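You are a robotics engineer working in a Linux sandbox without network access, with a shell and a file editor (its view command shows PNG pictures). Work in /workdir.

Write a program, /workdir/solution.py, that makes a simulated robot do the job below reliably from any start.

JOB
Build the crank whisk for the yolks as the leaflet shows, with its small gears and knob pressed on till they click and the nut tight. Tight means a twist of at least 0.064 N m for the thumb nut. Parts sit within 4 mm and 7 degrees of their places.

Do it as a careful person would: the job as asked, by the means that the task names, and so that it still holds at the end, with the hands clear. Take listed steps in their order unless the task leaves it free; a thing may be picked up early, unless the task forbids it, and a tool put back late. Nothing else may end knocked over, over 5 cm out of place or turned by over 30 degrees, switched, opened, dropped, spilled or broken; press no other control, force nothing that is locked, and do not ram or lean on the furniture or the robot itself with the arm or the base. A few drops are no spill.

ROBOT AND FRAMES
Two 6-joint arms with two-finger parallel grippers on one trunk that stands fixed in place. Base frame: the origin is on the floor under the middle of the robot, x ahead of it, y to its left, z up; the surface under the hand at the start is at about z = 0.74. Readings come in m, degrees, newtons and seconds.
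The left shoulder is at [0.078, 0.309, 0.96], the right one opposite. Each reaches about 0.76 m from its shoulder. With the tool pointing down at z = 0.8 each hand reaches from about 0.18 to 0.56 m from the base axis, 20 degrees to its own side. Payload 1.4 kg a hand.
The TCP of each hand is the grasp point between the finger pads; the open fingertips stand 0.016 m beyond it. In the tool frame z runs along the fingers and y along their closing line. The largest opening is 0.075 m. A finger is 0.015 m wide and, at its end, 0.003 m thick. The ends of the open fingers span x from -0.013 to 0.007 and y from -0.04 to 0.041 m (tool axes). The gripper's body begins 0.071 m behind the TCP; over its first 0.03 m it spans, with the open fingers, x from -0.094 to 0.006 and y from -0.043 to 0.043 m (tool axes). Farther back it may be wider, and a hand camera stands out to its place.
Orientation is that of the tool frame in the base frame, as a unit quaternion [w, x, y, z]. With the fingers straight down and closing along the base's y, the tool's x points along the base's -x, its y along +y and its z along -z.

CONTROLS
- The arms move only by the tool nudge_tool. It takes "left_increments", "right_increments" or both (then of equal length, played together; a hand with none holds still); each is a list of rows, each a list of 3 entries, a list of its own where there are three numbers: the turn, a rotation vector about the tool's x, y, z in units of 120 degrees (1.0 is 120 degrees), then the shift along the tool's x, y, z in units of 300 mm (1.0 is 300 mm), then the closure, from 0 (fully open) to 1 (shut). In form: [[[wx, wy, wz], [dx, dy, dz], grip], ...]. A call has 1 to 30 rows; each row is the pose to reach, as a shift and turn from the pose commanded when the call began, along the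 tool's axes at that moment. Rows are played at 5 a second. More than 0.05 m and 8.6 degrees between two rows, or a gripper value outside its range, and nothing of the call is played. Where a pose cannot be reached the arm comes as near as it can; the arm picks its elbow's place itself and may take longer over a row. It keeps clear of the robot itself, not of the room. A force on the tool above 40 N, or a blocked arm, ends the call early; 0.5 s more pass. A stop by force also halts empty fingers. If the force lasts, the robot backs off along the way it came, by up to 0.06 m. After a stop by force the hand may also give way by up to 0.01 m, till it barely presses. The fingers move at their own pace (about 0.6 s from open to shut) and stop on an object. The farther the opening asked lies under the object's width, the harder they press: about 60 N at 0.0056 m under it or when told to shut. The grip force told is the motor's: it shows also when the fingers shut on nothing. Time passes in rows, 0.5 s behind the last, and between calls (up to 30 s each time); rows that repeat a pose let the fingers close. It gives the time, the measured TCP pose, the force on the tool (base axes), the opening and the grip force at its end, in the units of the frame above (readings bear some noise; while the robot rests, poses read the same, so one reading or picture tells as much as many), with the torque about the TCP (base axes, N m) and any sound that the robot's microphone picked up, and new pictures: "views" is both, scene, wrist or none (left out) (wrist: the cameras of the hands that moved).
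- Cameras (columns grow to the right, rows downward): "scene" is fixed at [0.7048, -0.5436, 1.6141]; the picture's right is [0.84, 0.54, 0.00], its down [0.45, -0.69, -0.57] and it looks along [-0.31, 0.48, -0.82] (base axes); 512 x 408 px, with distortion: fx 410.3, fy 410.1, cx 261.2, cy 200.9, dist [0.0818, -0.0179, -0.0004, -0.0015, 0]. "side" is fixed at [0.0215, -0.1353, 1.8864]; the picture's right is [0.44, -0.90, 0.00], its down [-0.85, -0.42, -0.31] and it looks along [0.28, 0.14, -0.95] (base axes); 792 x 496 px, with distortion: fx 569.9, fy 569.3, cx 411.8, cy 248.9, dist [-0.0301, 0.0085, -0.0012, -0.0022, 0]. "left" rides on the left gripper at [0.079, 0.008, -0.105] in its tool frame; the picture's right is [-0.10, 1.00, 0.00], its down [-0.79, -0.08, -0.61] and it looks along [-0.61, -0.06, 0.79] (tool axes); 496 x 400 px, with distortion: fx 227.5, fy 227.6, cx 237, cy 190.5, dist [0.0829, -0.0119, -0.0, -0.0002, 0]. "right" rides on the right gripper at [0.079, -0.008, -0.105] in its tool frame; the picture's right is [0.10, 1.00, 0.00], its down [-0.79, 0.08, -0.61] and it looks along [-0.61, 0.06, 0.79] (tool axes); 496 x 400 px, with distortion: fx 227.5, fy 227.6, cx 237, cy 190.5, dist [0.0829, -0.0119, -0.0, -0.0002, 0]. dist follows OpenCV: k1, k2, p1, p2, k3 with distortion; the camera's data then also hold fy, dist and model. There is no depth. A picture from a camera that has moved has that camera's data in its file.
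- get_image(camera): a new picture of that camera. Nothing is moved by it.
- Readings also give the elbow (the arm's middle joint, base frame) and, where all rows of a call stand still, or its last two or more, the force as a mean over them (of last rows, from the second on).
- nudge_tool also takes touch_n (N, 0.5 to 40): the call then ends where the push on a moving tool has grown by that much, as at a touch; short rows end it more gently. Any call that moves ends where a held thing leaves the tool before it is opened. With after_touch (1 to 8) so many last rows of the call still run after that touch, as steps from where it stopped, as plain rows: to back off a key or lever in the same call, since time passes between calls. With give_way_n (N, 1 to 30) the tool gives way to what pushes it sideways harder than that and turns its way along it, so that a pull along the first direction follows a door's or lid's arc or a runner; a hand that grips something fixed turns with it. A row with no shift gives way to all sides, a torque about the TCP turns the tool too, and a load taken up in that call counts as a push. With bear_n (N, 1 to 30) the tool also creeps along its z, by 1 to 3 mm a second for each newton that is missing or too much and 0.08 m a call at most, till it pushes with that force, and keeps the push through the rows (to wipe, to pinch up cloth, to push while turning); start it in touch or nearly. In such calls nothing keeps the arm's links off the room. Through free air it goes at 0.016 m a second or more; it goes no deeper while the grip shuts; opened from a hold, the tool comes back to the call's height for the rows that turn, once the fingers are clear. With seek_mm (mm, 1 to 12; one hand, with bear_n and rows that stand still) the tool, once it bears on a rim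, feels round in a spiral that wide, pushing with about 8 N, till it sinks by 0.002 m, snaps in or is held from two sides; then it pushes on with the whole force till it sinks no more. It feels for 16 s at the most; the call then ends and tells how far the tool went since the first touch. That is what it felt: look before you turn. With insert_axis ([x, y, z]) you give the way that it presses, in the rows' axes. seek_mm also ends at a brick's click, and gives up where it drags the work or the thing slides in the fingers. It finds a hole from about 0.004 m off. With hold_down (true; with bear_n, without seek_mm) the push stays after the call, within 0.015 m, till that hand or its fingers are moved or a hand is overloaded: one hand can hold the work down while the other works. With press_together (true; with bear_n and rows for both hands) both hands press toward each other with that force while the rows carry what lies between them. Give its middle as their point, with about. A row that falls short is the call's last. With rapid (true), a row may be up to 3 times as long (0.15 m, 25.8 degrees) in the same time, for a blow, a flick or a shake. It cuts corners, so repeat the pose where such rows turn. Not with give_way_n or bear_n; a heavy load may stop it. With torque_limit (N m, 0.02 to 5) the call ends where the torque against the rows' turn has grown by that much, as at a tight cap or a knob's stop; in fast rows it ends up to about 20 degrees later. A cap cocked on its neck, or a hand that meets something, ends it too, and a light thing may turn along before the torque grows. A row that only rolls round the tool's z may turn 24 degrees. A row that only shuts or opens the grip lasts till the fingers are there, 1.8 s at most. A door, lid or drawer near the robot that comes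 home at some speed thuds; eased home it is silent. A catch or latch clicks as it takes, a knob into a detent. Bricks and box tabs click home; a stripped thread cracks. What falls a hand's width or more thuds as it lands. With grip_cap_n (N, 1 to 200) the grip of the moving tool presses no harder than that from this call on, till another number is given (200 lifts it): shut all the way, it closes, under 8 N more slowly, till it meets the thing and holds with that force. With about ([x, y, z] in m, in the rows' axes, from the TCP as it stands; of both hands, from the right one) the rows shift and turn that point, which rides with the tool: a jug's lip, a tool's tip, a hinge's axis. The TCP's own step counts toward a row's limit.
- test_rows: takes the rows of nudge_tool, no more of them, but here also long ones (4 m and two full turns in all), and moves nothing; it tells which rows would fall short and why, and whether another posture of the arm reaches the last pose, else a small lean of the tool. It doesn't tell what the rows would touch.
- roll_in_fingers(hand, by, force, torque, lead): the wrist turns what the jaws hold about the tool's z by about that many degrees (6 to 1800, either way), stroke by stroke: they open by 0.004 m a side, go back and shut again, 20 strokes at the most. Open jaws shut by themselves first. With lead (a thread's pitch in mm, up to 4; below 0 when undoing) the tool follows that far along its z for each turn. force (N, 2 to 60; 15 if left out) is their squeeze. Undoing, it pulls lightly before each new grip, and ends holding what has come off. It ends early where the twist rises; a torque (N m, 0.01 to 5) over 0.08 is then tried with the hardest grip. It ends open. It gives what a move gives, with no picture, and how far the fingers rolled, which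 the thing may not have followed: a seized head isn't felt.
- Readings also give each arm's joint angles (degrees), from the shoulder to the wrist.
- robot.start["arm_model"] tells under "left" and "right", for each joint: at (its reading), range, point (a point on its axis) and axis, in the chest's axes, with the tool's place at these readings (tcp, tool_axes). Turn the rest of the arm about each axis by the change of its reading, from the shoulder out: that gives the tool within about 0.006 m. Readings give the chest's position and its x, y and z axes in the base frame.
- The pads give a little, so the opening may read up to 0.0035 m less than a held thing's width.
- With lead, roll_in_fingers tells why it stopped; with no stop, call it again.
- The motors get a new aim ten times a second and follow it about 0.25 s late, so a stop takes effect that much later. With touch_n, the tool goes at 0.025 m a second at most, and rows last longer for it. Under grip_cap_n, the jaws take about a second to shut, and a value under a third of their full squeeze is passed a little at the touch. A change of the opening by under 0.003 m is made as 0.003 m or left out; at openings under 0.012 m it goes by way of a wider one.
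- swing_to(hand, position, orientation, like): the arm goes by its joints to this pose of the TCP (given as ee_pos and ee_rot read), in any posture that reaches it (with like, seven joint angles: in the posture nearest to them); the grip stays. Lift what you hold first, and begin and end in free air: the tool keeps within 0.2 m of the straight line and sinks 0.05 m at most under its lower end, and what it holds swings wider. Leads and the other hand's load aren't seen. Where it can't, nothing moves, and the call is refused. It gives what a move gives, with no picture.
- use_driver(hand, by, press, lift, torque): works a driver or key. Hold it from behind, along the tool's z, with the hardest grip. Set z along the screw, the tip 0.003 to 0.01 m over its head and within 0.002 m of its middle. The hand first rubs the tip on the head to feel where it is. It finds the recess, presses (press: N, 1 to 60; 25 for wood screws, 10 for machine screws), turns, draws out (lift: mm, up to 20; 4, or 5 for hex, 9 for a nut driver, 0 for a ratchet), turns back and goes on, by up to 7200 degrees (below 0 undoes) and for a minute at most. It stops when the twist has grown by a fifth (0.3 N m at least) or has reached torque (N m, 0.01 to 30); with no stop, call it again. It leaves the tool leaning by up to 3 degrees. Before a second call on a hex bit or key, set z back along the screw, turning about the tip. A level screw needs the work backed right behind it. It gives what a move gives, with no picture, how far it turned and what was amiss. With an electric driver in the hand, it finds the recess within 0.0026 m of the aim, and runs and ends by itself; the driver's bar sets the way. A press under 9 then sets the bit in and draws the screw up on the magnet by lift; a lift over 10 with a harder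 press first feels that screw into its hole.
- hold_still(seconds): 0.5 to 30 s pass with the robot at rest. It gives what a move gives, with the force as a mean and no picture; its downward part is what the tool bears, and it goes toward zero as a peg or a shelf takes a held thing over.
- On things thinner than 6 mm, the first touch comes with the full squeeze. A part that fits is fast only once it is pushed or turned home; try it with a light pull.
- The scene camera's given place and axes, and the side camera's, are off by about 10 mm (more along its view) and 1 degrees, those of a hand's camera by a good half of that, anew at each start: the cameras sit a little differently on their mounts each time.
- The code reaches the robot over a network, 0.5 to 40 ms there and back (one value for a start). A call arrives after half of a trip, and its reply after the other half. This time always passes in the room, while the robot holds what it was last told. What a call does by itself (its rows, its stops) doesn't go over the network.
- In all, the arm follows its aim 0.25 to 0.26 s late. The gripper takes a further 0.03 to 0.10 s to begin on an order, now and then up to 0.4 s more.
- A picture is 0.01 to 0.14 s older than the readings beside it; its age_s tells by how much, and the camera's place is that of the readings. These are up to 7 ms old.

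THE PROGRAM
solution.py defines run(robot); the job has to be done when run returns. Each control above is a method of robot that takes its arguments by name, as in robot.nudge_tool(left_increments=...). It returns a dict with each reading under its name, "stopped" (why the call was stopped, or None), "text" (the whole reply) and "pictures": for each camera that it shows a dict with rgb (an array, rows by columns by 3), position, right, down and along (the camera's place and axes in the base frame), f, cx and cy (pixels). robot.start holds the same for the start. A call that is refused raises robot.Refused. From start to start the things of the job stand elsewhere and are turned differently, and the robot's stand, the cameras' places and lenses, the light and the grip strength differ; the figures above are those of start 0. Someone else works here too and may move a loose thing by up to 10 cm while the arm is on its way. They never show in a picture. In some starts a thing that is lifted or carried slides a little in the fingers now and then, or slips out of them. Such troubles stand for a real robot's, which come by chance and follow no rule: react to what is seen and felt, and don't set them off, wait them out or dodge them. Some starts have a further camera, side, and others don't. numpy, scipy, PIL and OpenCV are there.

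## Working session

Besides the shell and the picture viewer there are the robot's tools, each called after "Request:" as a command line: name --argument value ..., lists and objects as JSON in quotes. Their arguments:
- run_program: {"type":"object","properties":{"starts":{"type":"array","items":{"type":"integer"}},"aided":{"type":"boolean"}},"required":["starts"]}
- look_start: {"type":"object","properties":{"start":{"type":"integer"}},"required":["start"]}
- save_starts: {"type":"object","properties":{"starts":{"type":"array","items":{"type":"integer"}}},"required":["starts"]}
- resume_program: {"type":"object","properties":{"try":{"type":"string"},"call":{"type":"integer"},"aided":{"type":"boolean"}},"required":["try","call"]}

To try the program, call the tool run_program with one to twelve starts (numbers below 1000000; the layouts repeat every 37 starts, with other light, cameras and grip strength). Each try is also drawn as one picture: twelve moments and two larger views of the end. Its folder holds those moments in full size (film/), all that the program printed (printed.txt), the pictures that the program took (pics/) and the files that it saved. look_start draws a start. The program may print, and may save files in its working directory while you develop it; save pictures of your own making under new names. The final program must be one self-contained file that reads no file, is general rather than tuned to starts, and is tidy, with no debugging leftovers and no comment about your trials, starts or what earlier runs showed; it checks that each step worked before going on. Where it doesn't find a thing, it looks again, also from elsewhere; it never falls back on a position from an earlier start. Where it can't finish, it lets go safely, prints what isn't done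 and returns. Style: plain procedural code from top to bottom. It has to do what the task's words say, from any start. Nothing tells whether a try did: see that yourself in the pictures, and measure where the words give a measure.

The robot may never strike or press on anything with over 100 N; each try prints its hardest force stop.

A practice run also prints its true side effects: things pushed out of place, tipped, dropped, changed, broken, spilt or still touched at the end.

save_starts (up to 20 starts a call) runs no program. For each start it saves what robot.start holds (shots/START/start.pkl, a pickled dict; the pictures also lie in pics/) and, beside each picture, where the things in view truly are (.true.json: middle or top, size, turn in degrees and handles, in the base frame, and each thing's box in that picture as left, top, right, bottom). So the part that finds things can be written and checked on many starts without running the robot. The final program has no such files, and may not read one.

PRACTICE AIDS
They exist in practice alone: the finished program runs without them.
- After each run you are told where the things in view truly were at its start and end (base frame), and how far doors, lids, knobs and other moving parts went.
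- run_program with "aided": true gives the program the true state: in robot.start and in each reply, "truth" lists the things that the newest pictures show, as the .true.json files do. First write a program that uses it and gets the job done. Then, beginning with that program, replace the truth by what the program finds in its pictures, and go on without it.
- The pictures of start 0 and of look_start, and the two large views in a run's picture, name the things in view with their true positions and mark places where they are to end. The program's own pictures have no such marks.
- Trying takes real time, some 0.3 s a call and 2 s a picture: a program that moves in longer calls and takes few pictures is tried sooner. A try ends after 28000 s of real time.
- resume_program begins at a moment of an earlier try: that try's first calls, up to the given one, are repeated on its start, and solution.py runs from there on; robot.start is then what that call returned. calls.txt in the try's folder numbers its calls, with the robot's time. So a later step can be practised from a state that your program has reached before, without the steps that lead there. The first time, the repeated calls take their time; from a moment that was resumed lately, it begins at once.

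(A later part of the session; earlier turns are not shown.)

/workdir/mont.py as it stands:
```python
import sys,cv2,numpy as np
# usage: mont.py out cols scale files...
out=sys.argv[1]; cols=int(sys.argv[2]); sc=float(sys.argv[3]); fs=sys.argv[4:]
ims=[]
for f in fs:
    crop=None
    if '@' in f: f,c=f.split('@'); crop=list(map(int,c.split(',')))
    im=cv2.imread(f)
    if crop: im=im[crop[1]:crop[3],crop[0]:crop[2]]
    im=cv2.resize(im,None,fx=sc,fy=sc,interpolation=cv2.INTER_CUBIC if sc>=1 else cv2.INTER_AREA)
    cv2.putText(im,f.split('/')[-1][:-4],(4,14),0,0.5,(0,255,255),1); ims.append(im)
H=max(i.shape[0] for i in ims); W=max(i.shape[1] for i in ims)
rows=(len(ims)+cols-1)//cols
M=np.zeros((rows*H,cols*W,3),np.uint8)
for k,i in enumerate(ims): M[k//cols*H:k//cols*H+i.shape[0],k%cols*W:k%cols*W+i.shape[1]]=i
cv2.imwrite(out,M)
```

```bash
cd /workdir && ls runs/037_start46/*.jpg | tail -22 | head -11; grep -n "HANDLING = " -A22 src/h_grip.py; cat src/j_seat.py
```

```text
runs/037_start46/s1143_checknut.jpg
runs/037_start46/s1419_checknut.jpg
runs/037_start46/s1432_cranktwist.jpg
runs/037_start46/s1438_inspectknob.jpg
runs/037_start46/s1442_hoverknob.jpg
runs/037_start46/s1463_seatknob.jpg
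runs/037_start46/s1475_seatknob.jpg
runs/037_start46/s1481_seatknob.jpg
runs/037_start46/s1485_seatknob.jpg
runs/037_start46/s1509_seatknob.jpg
runs/037_start46/s1521_checkknob.jpg
7:HANDLING = {
8-    "bowl": dict(mass=0.44, width=5.5, stretches=[(72, 89)], lean=36, round=False, tip=0, rise=40, entry=0, rest=0),
9-    "beater": dict(mass=0.02, width=5.3, stretches=[(72, 97), (2, 18)], lean=126, round=True, tip=0, rise=92, entry=19, rest=0),
10-    "lid": dict(mass=0.16, width=9.6, stretches=[(30, 68)], lean=72, round=False, tip=0, rise=45, entry=25, rest=0),
11-    "small gear": dict(mass=0.005, width=23, stretches=[(0.5, 10)], lean=114, round=True, tip=40, rise=30, entry=10, rest=0.5),
12-    "drive gear": dict(mass=0.04, width=20.5, stretches=[(11, 36)], lean=96, round=True, tip=36, rise=80, entry=64, rest=0),
13-    "cover": dict(mass=0.06, width=34, stretches=[(22, 35)], lean=72, round=False, tip=0, rise=76, entry=18, rest=0),
14-    "crank": dict(mass=0.03, width=30, stretches=[(0.5, 15.5)], lean=72, round=False, tip=0, rise=42, entry=16, rest=0),
15-    "nut": dict(mass=0.01, width=24.6, stretches=[(3, 14.9)], lean=102, round=True, tip=40, rise=25, entry=6.5, rest=0),
16-    "knob": dict(mass=0.01, width=24.6, stretches=[(21, 33)], lean=114, round=True, tip=0, rise=36, entry=17, rest=1),
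17-}
18-HOVER = 0.045
19-TIP = np.array([0.0005, 0, 0.016])
20-NUT_FOOT = np.array([-0.001, 0, 0.0213])
21-NUT_PUSH, NUT_TWIST = 8.0, 0.13
22-THREAD, PITCH = 2160, 0.001
23-CRANK_TURN = -55
24-
25-
26-def opening(kind):
27-    """How wide the fingers open to take a part or to let it go."""
28-    return {"bowl": 0.03, "beater": 0.02}.get(kind, HANDLING[kind]["width"] / 1000 + 0.012)
29-


def in_mm(x, y, z, yaw=0.0):
    return frame(yaw_turn(yaw), np.array([x, y, z]) / 1000)


def built(kind=None):
    """The parts that are in their seats; these alone have a level, the height at which they belong."""
    return [thing for thing in WORLD["things"] if "level" in thing and kind in (None, thing["kind"])]


def move_whisk(base, pose):
    """Note that one part of the whisk stands in a new pose, and with it all that it bears or holds fast."""
    change = pose @ inverse(base["pose"])
    for thing in {"crank": [base] + built("knob"), "cover": [base]}.get(base["kind"], built()):
        thing["pose"] = pose if thing is base else change @ thing["pose"]


def sight_base(base, views):
    """Fit a part of the whisk anew, and correct each camera's place by it. Returns how well it shows."""
    solids, covers = SHAPES[base["kind"]], covers_near(base["pose"][:3, 3], base)
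    before = base["pose"]  #dev
    upright = frame(yaw_turn(heading(base["pose"][:2, 0])), np.r_[base["pose"][:2, 3], base["level"]])
    move_whisk(base, track_pose(solids, upright, views, [2.5, 2.5, 0.05, 0.02, 0.02, 3], covers))
    shifts = []  #dev
    for view in views:
        seen = apparent_pose(solids, base["pose"], view, 1.2, 0.8, covers)
        view["camera"] = base["pose"] @ inverse(seen) @ view["camera"]
        shifts.append((1000 * (seen - base["pose"])[:3, 3]).round(1).tolist())  #dev
    note("  base", base["kind"], shown(base["kind"], base["pose"], views, covers), (twist_between(before, base["pose"]) * np.r_[[1000] * 3, [57.3] * 3])[[0, 1, 5]], shifts)  #dev
    return shown(base["kind"], base["pose"], views, covers)


def sight_part(thing, base):
    """Fit a part on the whisk anew in close pictures. False if it does not show there."""
    kind, solids, views = thing["kind"], SHAPES[thing["kind"]], close_views(thing, 35)
    sight_base(base, views)
    covers = covers_near(thing["pose"][:3, 3], thing)
    pose = hunt_pose(solids, thing["pose"], views, [1, 1, 1.5, 2, 2, 3], covers)
    pose = fit_pose(solids, pose, views, [2, 2, 2, 2, 2, 5], covers, (3, 2, 1.5))
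    note("sight", kind, shown(kind, pose, views, covers), 1000 * (inverse(base["pose"]) @ pose)[:3, 3])  #dev
    snap("check " + kind, views, [(kind, pose), (base["kind"], base["pose"])])  #dev
    if shown(kind, pose, views, covers) < 0.5:
        return False
    thing["pose"] = pose
    return True


def sight_crank(lid, views):
    """Fit the crank anew, however far it has turned on its post."""
    crank = built("crank")[0]
    for _ in range(2):
        score = sight_base(crank, views)
    if score < 0.9:
        poses = [lid["pose"] @ in_mm(*POST, 51.5, yaw) for yaw in range(0, 360, 3)]
        covers = [(SHAPES[thing["kind"]], thing["pose"]) for thing in built() if thing["kind"] not in ("crank", "knob")]
        best = max([crank["pose"]] + [track_pose(SHAPES["crank"], pose, views, [1, 1, 0.05, 0.02, 0.02, 2], covers) for _, pose
                                      in search_pose(SHAPES["crank"], poses, views, np.zeros((1, 3)), 1.0, covers)[:3]],
                   key=lambda pose: support(SHAPES["crank"], pose, views, covers))
        move_whisk(crank, best)
        score = sight_base(crank, views)
    if score < 0.6:
        raise Lost("the crank is not to be seen")


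def fit_hold(hand, views, doubt):
    """Fit how a hand holds its part; doubt is how many mm it may have slid. Returns how well it shows."""
    arm, back = ARMS[hand], inverse(tool(hand))
    kind, hold = arm["held"]["kind"], arm["hold"]
    solids = SHAPES[kind]
    covers = [(shape, back @ pose) for shape, pose in covers_near(tool(hand)[:3, 3], arm["held"])]
    for view in views:
        edge_field(view)
    views = [dict(view, camera=back @ view["camera"]) for view in views]
    for _ in range(2 if doubt > 1 else 0):
        hold = hunt_pose(solids, hold, views, [doubt, 0.6, doubt, 1.5, 2 * doubt, 1.5], covers, 0.01 * UP)
        if KINDS[kind]["repeat"] < 360:
            hold = search_pose(solids, hold @ frame(spins(kind)), views, np.zeros((1, 3)), 0.0)[0][1]
    hold = track_pose(solids, hold, views, [1.5, 1.2, 1.5, 2, 3, 2], covers, 0.01 * UP)
    score = shown(kind, hold, views, covers)
    note("  hold", kind, score, twist_between(arm["hold"], hold) * np.r_[[1000] * 3, [57.3] * 3])  #dev
    arm["hold"], arm["held"]["pose"] = hold, tool(hand) @ hold
    return score


def seat_goal(hand, base, seat):
    """The tool pose that brings the held part home; a round part keeps its present turn."""
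    arm = ARMS[hand]
    pose = base["pose"] @ seat
    if HANDLING[arm["held"]["kind"]]["round"]:
        pose = pose @ frame(yaw_turn(heading((inverse(pose) @ tool(hand) @ arm["hold"])[:2, 0])))
    return pose @ inverse(arm["hold"])


def seat_error(thing, base, seat):
    """How far a part is from its seat: aside and above in mm, tilted and turned in degrees."""
    M = inverse(base["pose"] @ seat) @ thing["pose"]
    turned = 0.0 if HANDLING[thing["kind"]]["round"] else heading(M[:2, 0])
    return np.array([1000 * np.linalg.norm(M[:2, 3]), 1000 * M[2, 3], angle_between(M[:3, 2], UP), turned])


def sight_seat(hand, base, doubt):
    """Measure the whisk and the held part with both cameras. Returns how well each shows."""
    arm, watcher = ARMS[hand], OTHER[hand]
    thing = arm["held"]
    thing["pose"] = tool(hand) @ arm["hold"]
    distance = np.linalg.norm((tool(hand) - tool(watcher) @ camera_mount(watcher))[:3, 3])
    views = [look_past(hand), look_past(watcher, distance + 0.012)]
    scores = sight_base(base, views), fit_hold(hand, views, doubt)
    snap("seat " + thing["kind"], views, [(thing["kind"], thing["pose"]), (base["kind"], base["pose"])], thing["pose"][:3, 3] + UP * 0.005, 0.16 if thing["kind"] in ("lid", "cover") else 0.09)  #dev
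    return scores


def find_whisk():
    """Search the table for the whisk where it no longer shows in its place. Returns how far it has moved."""
    main = (built("lid") or built("bowl"))[0]
    kind, spot = main["kind"], spot_of(main["kind"], main["pose"])
    cells = table_cells(0.03)
    views = sweep(cells[np.linalg.norm((cells - spot)[:, :2], axis=1) < 0.18] * (1, 1, 0) + spot * UP)
    views = sorted(views, key=lambda view: np.linalg.norm(view["camera"][:3, 3] - spot))
    poses = [shifted(frame(yaw_turn(yaw), main["pose"][:3, 3]), d) for d in shift_grid(0.1, 0.04)
             for yaw in heading(main["pose"][:2, 0]) + np.arange(-40, 41, 10)]
    ranked = search_pose(SHAPES[kind], poses, views[:4], shift_grid(0.03, 0.004), 2.0)
    poses = [hunt_pose(SHAPES[kind], pose, views, [3, 3, 0.5, 0.3, 0.3, 8]) for _, pose in ranked[:5]] + [main["pose"]]
    move_whisk(main, max(poses, key=lambda pose: support(SHAPES[kind], pose, views)))
    note("find whisk", 1000 * (spot_of(kind, main["pose"]) - spot))  #dev
    sight_base(main, close_views(main))
    return np.linalg.norm(spot_of(kind, main["pose"]) - spot)


def watch(hand, goal, seat_pose):
    """Bring the other hand's camera to see the held part enter its seat, from the side."""
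    arm = ARMS[hand]
    thing, spec = arm["held"], HANDLING[arm["held"]["kind"]]
    near = shifted(goal, UP * (spec["entry"] + 4) / 1000)
    points = skin_points(thing["kind"], near @ arm["hold"], 80)
    points = np.r_[points[np.argsort(points[:, 2])[:50]], [seat_pose[:3, 3] + UP * spec["entry"] / 1000] * 15]
    beside = [joints_for(hand, pose) for pose in (near, goal, shifted(goal, UP * (spec["rise"] / 1000 + 0.02)))]
    distance = 0.14 + 0.45 * np.ptp(SKINS[thing["kind"]], axis=0).max()
    peer([OTHER[hand]], points, distance, 30, near @ camera_mount(hand), thing, beside)


def hover_over(hand, base, seat):
    """Carry the held part to high over its seat and measure both. Returns the tool pose that brings it home."""
    arm = ARMS[hand]
    kind, hold = arm["held"]["kind"], arm["hold"]
    rise = HANDLING[kind]["rise"] / 1000
    goal = carry_goal(hand, base["pose"] @ seat, rise)[1]
    go_to(hand, shifted(goal, UP * rise))
    watch(hand, goal, base["pose"] @ seat)
    base_shown, part_shown = sight_seat(hand, base, 2.5)
    if part_shown < 0.7:
        arm["hold"] = hold
        base_shown, part_shown = sight_seat(hand, base, 6)
    if part_shown < 0.5:
        raise Trouble(f"the {kind} does not sit right in the fingers")
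    if base_shown < (0.7 if base["kind"] == "crank" else 0.4):
        raise Lost("the whisk is not where it was")
    return seat_goal(hand, base, seat)


def line_up(hand, base, seat):
    """Bring the held part to just over its seat, with the other hand's camera watching."""
    arm = ARMS[hand]
    kind = arm["held"]["kind"]
    rise, entry = HANDLING[kind]["rise"] / 1000, HANDLING[kind]["entry"] / 1000 + 0.004
    for last in (False, True):
        goal = hover_over(hand, base, seat)
        postures = joints_for(hand, np.array([goal, shifted(goal, UP * entry)]))
        note("  room", joint_margin(postures), 1000 * hand_room(goal[None], hand_balls(arm["gap"]), obstacles()), carry_goal(hand, base["pose"] @ seat, rise)[0])  #dev
        if joint_margin(postures).min() > 0.5 and hand_room(goal[None], hand_balls(arm["gap"]), obstacles())[0] > -0.0025:
            break
        if last or carry_goal(hand, base["pose"] @ seat, rise)[0] > 30:
            raise Trouble(f"the {kind} cannot be brought home as it is held")
    if arms_apart(hand, postures).min() < 0.005:
        watch(hand, goal, base["pose"] @ seat)
    settle(hand, shifted(goal, UP * rise), 0.0015)
    if not lower(hand, goal, np.arange(entry, rise, 0.025)[::-1]):
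        raise Trouble(f"something is in the way of the {kind}")


def aim(hand, base, seat):
    """Hold the part exactly over its seat, by sight."""
    arm = ARMS[hand]
    entry = UP * (HANDLING[arm["held"]["kind"]]["entry"] + 4) / 1000
    for _ in range(3):
        goal = shifted(seat_goal(hand, base, seat), entry)
        settle(hand, goal, 0.001)
        meant = goal @ arm["hold"], base["pose"]
        sight_seat(hand, base, 1)
        change = twist_between(meant[0], goal @ arm["hold"]) - twist_between(meant[1], base["pose"])
        note("  change", change * np.r_[[1000] * 3, [57.3] * 3])  #dev
        if np.linalg.norm(change[:2]) < 0.001 and np.linalg.norm(change[3:5]) < 0.02:
            break
    settle(hand, shifted(seat_goal(hand, base, seat), entry))
```

```bash
cd /workdir/runs/037_start46 && python ../../mont.py /tmp/m.png 1 1.0 s1463_seatknob.jpg s1475_seatknob.jpg s1481_seatknob.jpg s1485_seatknob.jpg s1509_seatknob.jpg
```

```text
(no output)
```

View /tmp/m.png

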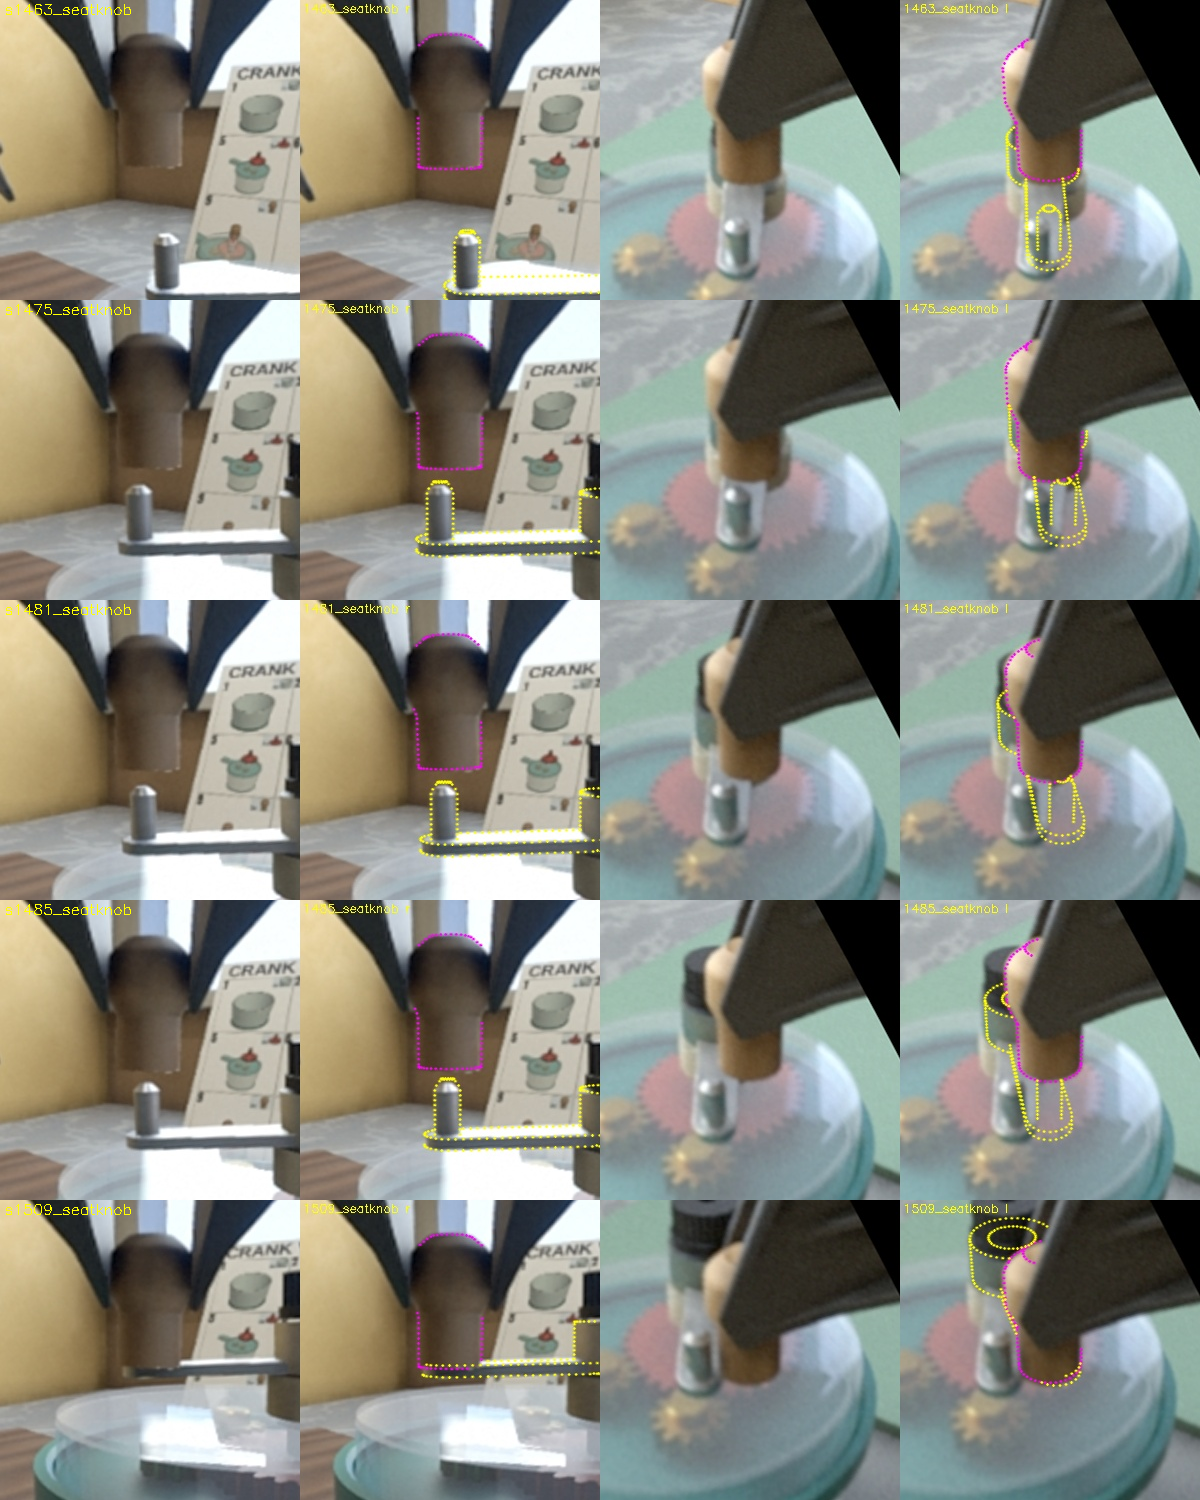

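```bash
cd /workdir && cat src/c_fit.py; cat dev.py
```

```text
CELL = 0.0002
MARCH = np.r_[np.arange(0.0008, 0.012, 0.0008), np.arange(0.012, 0.11, 0.002)]


def filled(outline):
    """A polygon drawn into cells, a little smaller than it is, and the corner of these cells."""
    corner = outline.min(0) - 3 * CELL
    cells = np.zeros(np.ceil((outline.max(0) - corner) / CELL + 4).astype(int)[::-1], np.uint8)
    cv2.fillPoly(cells, [np.round((outline - corner) / CELL).astype(np.int32)], 1)
    return cv2.erode(cells, np.ones((3, 3))) > 0, corner


def revolved(profile, x=0.0, y=0.0, clear=False):
    """A turned shape from (radius, height) in mm, listed up the outside and down the inside."""
    profile = np.array(profile, float) / 1000
    return dict(kind="revolved", profile=profile, at=np.array([x, y, 0]) / 1000, clear=clear,
                cells=filled(np.where(profile == 0, (-2 * CELL, 0), profile)))


def prism(outline, low, high):
    outline = np.array(outline, float) / 1000
    return dict(kind="prism", outline=outline, low=low / 1000, high=high / 1000, clear=False, cells=filled(outline))


def wire(path, radius):
    return dict(kind="wire", path=np.array(path, float) / 1000, radius=radius / 1000, clear=True)


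def inside(solids, points):
    """Which points, given in a part's frame, lie in its opaque shapes."""
    found = np.zeros(points.shape[:-1], bool)
    for solid in solids:
        if solid["clear"]:
            continue
        cells, corner = solid["cells"]
        if solid["kind"] == "revolved":
            u, v = np.hypot(points[..., 0] - solid["at"][0], points[..., 1] - solid["at"][1]), points[..., 2]
            level = True
        else:
            u, v = points[..., 0], points[..., 1]
            level = (points[..., 2] > solid["low"] + CELL) & (points[..., 2] < solid["high"] - CELL)
        column = np.clip((u - corner[0]) / CELL + 0.5, 0, cells.shape[1] - 1).astype(int)
        row = np.clip((v - corner[1]) / CELL + 0.5, 0, cells.shape[0] - 1).astype(int)
        found |= cells[row, column] & level
    return found


def along_lines(starts, ends, spacing):
    """Points spread along line pieces, with their directions."""
    lengths = np.linalg.norm(ends - starts, axis=1)
    counts = np.maximum(np.round(lengths / spacing), 1).astype(int)
    piece = np.repeat(np.arange(len(counts)), counts)
    share = (np.arange(len(piece)) - (np.cumsum(counts) - counts)[piece] + 0.5) / counts[piece]
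    return starts[piece] + (ends - starts)[piece] * share[:, None], (ends - starts)[piece] / lengths[piece, None]


def solid_edges(solid, eye, spacing):
    """Creases and contours of a shape as seen from eye: a list of points with their directions."""
    if solid["kind"] == "prism":
        flat = solid["outline"]
        levels = [np.c_[flat, np.full(len(flat), z)] for z in (solid["low"], solid["high"])]
        sides = unit(np.roll(levels[0], -1, 0) - levels[0])
        sharp = np.cross(np.roll(sides, 1, 0), sides)[:, 2] > 0.7
        return [along_lines(level, np.roll(level, -1, 0), 1.5 * spacing) for level in levels] \
            + [along_lines(levels[0][sharp], levels[1][sharp], 2 * spacing)]
    if solid["kind"] == "wire":
        points, tangents = along_lines(solid["path"][:-1], solid["path"][1:], 3 * spacing)
        across = unit(np.cross(tangents, points - eye)) * solid["radius"]
        return [(points + across, tangents), (points - across, tangents)]
    profile, eye = solid["profile"], eye - solid["at"]
    steps = np.roll(profile, -1, 0) - profile
    normals = unit(steps[:, ::-1] * (1, -1))
    edges = []
    for k, (r, z) in enumerate(profile):
        if r > 0:
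            count = int(np.clip(6.3 * r / spacing, 14, 30 + 900 * r))
            angle = np.arange(count) * 2 * np.pi / count
            out = np.stack([np.cos(angle), np.sin(angle), 0 * angle], 1)
            faces = [n[0] * (out @ eye - r) + n[1] * (eye[2] - z) > 0 for n in (normals[k - 1], normals[k])]
            crease = normals[k - 1] @ normals[k] < 0.8
            out = out[(faces[0] != faces[1]) | (crease & (faces[0] | solid["clear"]))]
            edges.append((solid["at"] + r * out + z * UP, out[:, [1, 0, 2]] * (-1, 1, 0)))
        n = normals[k]
        if n[0] > 0.2 and r > 0:
            cosine = (n[0] * r + n[1] * (z - eye[2])) / (n[0] * np.hypot(eye[0], eye[1]) + 1e-9)
            if abs(cosine) < 0.97:
                angle = np.arctan2(eye[1], eye[0]) + np.arccos(cosine) * np.array([-1, 1])
                out = np.stack([np.cos(angle), np.sin(angle), 0 * angle], 1)
                starts = solid["at"] + r * out + z * UP
                edges.append(along_lines(starts, starts + steps[k, 0] * out + steps[k, 1] * UP, spacing))
    return edges


def part_edges(solids, pose, view, covers=(), spacing=0.0015):
    """The edge points of a part that nothing of itself or of covers hides, with their directions."""
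    eye = view["camera"][:3, 3]
    own_eye = place(inverse(pose), eye)
    edges = [edge for solid in solids for edge in solid_edges(solid, own_eye, spacing)]
    points, tangents = (np.concatenate(column) for column in zip(*edges))
    sight = points[:, None] + unit(own_eye - points)[:, None] * MARCH[:, None]
    hidden = inside(solids, sight).any(1)
    for other, other_pose in covers:
        hidden[~hidden] = inside(other, place(inverse(other_pose) @ pose, sight[~hidden])).any(1)
    return place(pose, points[~hidden]), tangents[~hidden] @ pose[:3, :3].T


def edge_pixels(view, points, tangents):
    """Pixels of edge points and the edges' normals there."""
    spots = project(view, points)
    along = project(view, points + 1e-4 * tangents) - spots
    return spots, unit(along[..., ::-1] * (-1, 1) + 1e-9)


def edge_field(view, blur=0.0):
    """For each pixel its edge's direction, doubled in angle; the length tends to 1 at a clear edge."""
    fields = view.setdefault("fields", {})
    if blur not in fields:
        if blur:
            fields[blur] = cv2.GaussianBlur(edge_field(view), (0, 0), blur)
        else:
            smooth = cv2.GaussianBlur(view["rgb"].astype(np.float32), (0, 0), 0.6)
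            level = cv2.GaussianBlur(smooth.mean(-1), (0, 0), 2)[..., None] + 40
            gx, gy = (cv2.Sobel(smooth, -1, a, 1 - a, scale=0.125) / level for a in (1, 0))
            field = np.stack([(gx * gx - gy * gy).mean(-1), (2 * gx * gy).mean(-1)], -1)
            size = (gx * gx + gy * gy).mean(-1, keepdims=True)
            fields[blur] = field / (size + 0.025 ** 2) * view["clear"][..., None]
    return fields[blur]


def agreement(view, spots, normals, blur=0.0):
    field = sample(edge_field(view, blur), spots)
    nx, ny = normals[..., 0], normals[..., 1]
    return field[..., 0] * (nx * nx - ny * ny) + field[..., 1] * 2 * nx * ny


def support(solids, pose, views, covers=()):
    """How well the pictures show a part's edges at a pose, from 0 to 1."""
    total, count = 0.0, 20.0
    for view in views:
        spots, normals = edge_pixels(view, *part_edges(solids, pose, view, covers))
        total += agreement(view, spots, normals).sum()
        count += sample(view["clear"], spots).sum()
    return total / count


def edge_misses(view, spots, normals, reach):
    """How far along their normals the edges in a picture lie from spots, and how sure that is."""
    offsets = np.arange(-reach - 2, reach + 2.01, 0.25)
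    lines = spots[:, None] + normals[:, None] * offsets[:, None]
    along = normals[:, None, ::-1] * (-1, 1)
    colours = sum(sample(view["rgb"], lines + k * along).astype(np.float32) for k in (-1, 0, 1)) / 3
    rise = 4 * gaussian_filter1d(colours, 2.4, 1, order=1)[:, 7:-7]
    strength = np.sqrt((rise ** 2).mean(-1)) / (colours.mean((1, 2))[:, None] + 40)
    before, middle, after, offsets = strength[:, :-2], strength[:, 1:-1], strength[:, 2:], offsets[8:-8]
    merit = (middle >= before) * (middle > after) * middle / (middle + 0.05) * np.exp(-(offsets / reach) ** 2)
    pick = np.arange(len(spots)), merit.argmax(1)
    bend = np.minimum(before[pick] - 2 * middle[pick] + after[pick], -1e-6)
    miss = offsets[pick[1]] + np.clip(0.125 * (before[pick] - after[pick]) / bend, -0.125, 0.125)
    sure = (merit[pick] > 0) * middle[pick] ** 2 / (middle[pick] ** 2 + 0.03 ** 2)
    return miss, sure * (sample(view["clear"], spots + normals * miss[:, None]) > 0.99)


def fit_pose(solids, pose, views, spread, covers=(), reaches=(4, 3, 2, 1.5, 1.5), expected=None):
    """Draw a part's edges onto those in the pictures.

    spread tells how far (mm and degrees, along and about the axes of the views' frame) it may be from expected.
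    """
    expected = pose if expected is None else expected
    prior = np.diag((np.array(spread) * np.r_[[1e-3] * 3, [np.pi / 180] * 3]) ** -2.0)
    for reach in reaches:
        normal, slope = prior.copy(), prior @ twist_between(pose, expected)
        for view in views:
            points, tangents = part_edges(solids, pose, view, covers)
            spots, normals = edge_pixels(view, points, tangents)
            if len(spots) < 5:
                continue
            miss, sure = edge_misses(view, spots, normals, reach)
            shift = ((project(view, points[:, None] + 1e-5 * np.eye(3)) - spots[:, None]) * normals[:, None]).sum(-1)
            J = np.c_[shift / 1e-5, np.cross(points - pose[:3, 3], shift / 1e-5), normals]
            weight = 2 * sure / (1 + (2.5 * miss / reach) ** 2)
            H, g = J.T @ (J * weight[:, None]), J.T @ (miss * weight)
            shake = H[:6, 6:] @ np.linalg.inv(H[6:, 6:] + np.eye(2) / 0.4 ** 2)
            normal += H[:6, :6] - shake @ H[6:, :6]
            slope += g[:6] - shake @ g[6:]
        pose = nudged(pose, np.linalg.solve(normal, slope))
    return pose


def twist_scores(solids, pose, views, covers=(), spacing=0.003):
    """A function that tells for many small twists of a pose how well the pictures show the part there."""
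    seen = []
    for view in views:
        points, tangents = part_edges(solids, pose, view, covers, spacing)
        spots, normals = edge_pixels(view, points, tangents)
        shift = (project(view, points[:, None] + 1e-3 * np.eye(3)) - spots[:, None]) / 1e-3
        moves = np.concatenate([shift, np.cross((points - pose[:3, 3])[..., None], shift, axis=1)], 1)
        seen.append((view, spots[:, None], normals[:, None], moves))

    def scores(twists, blur):
        total, count = 0.0, 10.0
        for view, spots, normals, moves in seen:
            spots = spots + twists @ moves
            total = total + agreement(view, spots, normals, blur).sum(0)
            count = count + 0.7 * sample(view["clear"], spots).sum(0) + 0.3 * len(spots)
        return total / count

    return scores


def search_pose(solids, poses, views, shifts, blur, covers=()):
    """Try each pose with each shift; returns the best shift of each pose as (score, pose), best first."""
    ranked = []
    for pose in poses:
        scores = twist_scores(solids, pose, views, covers)(np.c_[shifts, 0 * shifts], blur)
        ranked.append((scores.max(), shifted(pose, shifts[scores.argmax()])))
    return sorted(ranked, key=lambda entry: -entry[0])


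def hunt_pose(solids, pose, views, spread, covers=(), pivot=None):
    """Narrow a cloud of poses down to the one that the pictures show best."""
    random = np.random.default_rng(0)
    lever = np.zeros(3) if pivot is None else pose[:3, 3] - pivot
    scale = np.array(spread) * np.r_[[1e-3] * 3, [np.pi / 180] * 3]
    scores = twist_scores(solids, pose, views, covers, 0.002)
    cloud = random.normal(size=(900, 6))
    for blur, keep, step in ((2.0, 60, 0.4), (1.0, 40, 0.25), (1.0, 30, 0.15), (0.0, 20, 0.1), (0.0, 10, 0.05),
                             (0.0, 1, 0)):
        twists = cloud * scale
        twists[:, :3] += np.cross(twists[:, 3:], lever)
        best = np.argsort(0.002 * (cloud ** 2).sum(1) - scores(twists, blur))[:keep]
        cloud = np.r_[cloud[best], cloud[random.choice(best, 300)] + step * random.normal(size=(300, 6))]
    return nudged(pose, twists[best[0]])


def track_pose(solids, pose, views, spread, covers=(), pivot=None):
    """Fit a pose closely; one that lies farther off is taken where the pictures show it clearly better."""
    near, far = (fit_pose(solids, start, views, spread, covers, (3, 2, 1.5, 1.5))
                 for start in (pose, hunt_pose(solids, pose, views, spread, covers, pivot)))
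    return far if support(solids, far, views, covers) > 1.06 * support(solids, near, views, covers) else near


def apparent_pose(solids, pose, view, across, along, covers):
    """Where one picture shows a thing, which may be some mm off across and along the line of sight."""
    sight = unit(pose[:3, 3] - view["camera"][:3, 3])
    side = unit(np.cross(view["camera"][:3, 1], sight))
    axes = frame(np.array([side, np.cross(sight, side), sight]))
    edge_field(view)
    return inverse(axes) @ track_pose(solids, axes @ pose, [dict(view, camera=axes @ view["camera"])],
                                      [across, across, along, 0.1, 0.1, 0.1], [(s, axes @ M) for s, M in covers])


def shift_grid(reach, step, heights=(0.0,)):
    axis = np.arange(-round(reach / step), round(reach / step) + 1) * step
    return np.array([(x, y, z) for x in axis for y in axis for z in heights if np.hypot(x, y) <= reach + step / 2])
import glob,pickle,time,sys,os
for _f in sorted(glob.glob('/workdir/src/[a-y]_*.py')): exec(compile(open(_f).read(),_f,'exec'))
np.set_printoptions(precision=2,suppress=True,linewidth=170)
WORLD.update(floor=TABLE,random=np.random.default_rng(0),things=[],doubted=[],failures=0)
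def note(*a): pass
def snap(*a,**k): pass
def reset():
    for h in SIDE: ARMS[h]=dict(errors=ERROR_MEAN.copy(),held=None)
def bgr(im): return cv2.cvtColor(im,cv2.COLOR_RGB2BGR)
def tile(ims,cols,path='/workdir/tmp/a.png'):
    H=max(i.shape[0] for i in ims); W=max(i.shape[1] for i in ims); rows=(len(ims)+cols-1)//cols
    M=np.zeros((rows*H,cols*W,3),np.uint8)
    for k,i in enumerate(ims): M[k//cols*H:k//cols*H+i.shape[0],k%cols*W:k%cols*W+i.shape[1]]=i if i.ndim==3 else i[...,None]
    cv2.imwrite(path,bgr(M))
def show_err(h):
    e=ARMS[h]['errors']; sc=np.r_[[1000]*3,[57.3]*9,[1000]*3,[57.3]*7,1]; at=0 if h=='left' else 23
    print(h,e*sc); print('  +-',np.sqrt(np.diag(WORLD['doubt']))[at:at+23]*sc)
def virt(v,P,size,px=300,gamma=.75):
    """upright virtual pinhole view centred on P"""
    eye=v['camera'][:3,3]; d=unit(P-eye); r=unit(np.cross(d,UP)); dn=np.cross(d,r); a=(np.arange(px)-px/2+.5)*size/px
    uv=project(v,P+a[None,:,None]*r+a[:,None,None]*dn).astype(np.float32)
    im=cv2.remap(v['rgb'],uv,None,cv2.INTER_CUBIC); im=(255*(im/255)**gamma).astype(np.uint8)
    def to(Q):
        X=np.asarray(Q)-eye; X=X/(X@d)[...,None]*np.linalg.norm(P-eye); return np.stack([X@r,X@dn],-1)*px/size+px/2-.5
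    return im,to
def overlay(v,solids,pose,size,px=300,covers=(),centre=None,label=''):
    P,_=part_edges(solids,pose,v,covers); c=(P.min(0)+P.max(0))/2 if centre is None else centre
    im,to=virt(v,c,size,px)
    for p in to(P): cv2.circle(im,tuple(np.round(p*8).astype(int)),6,(255,0,255),-1,cv2.LINE_AA,3)
    cv2.putText(im,label,(3,12),0,.4,(255,255,0)); return im
def load(name):
    D=pickle.load(open(name,'rb')); V,tr,E=D[:3]; reset()
    for h in SIDE: ARMS[h]['errors']=E[h][0] if isinstance(E[h],tuple) else E[h]; ARMS[h]['mount']=None
    for v in V: v['clear']=clear_area(v); v.setdefault('tag','survey')
    return V,tr
import gzip
def unsnap(f):
    V,items,things,table,tr=pickle.load(gzip.open(f))
    for v in V: v['rgb']=cv2.imdecode(v['rgb'],1); v['clear']=v['clear'].astype(np.float32)
    WORLD.update(things=things,table=table,doubted=[],failures=0); return V,items,tr
def true_pose(kind,tr):
    name,off={'bowl':('beating bowl',(0,0,.044)),'lid':('gear lid',(-.0267,0,.0393)),'crank':('crank arm',(.025,0,.01))}[kind]
    T=[t for t in tr if t['name']==name]
    if not T: return None
    R=yaw_turn(T[0]['yaw']); return frame(R,np.array(T[0]['centre'])-R@off)
def unck(run,call):
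    W,A,T=pickle.load(open(f'/workdir/runs/{run}/ck_{call}.pkl','rb')); WORLD.update(W); ARMS.update(A); WORLD.setdefault('failures',0); WORLD.pop('trees',None)
```

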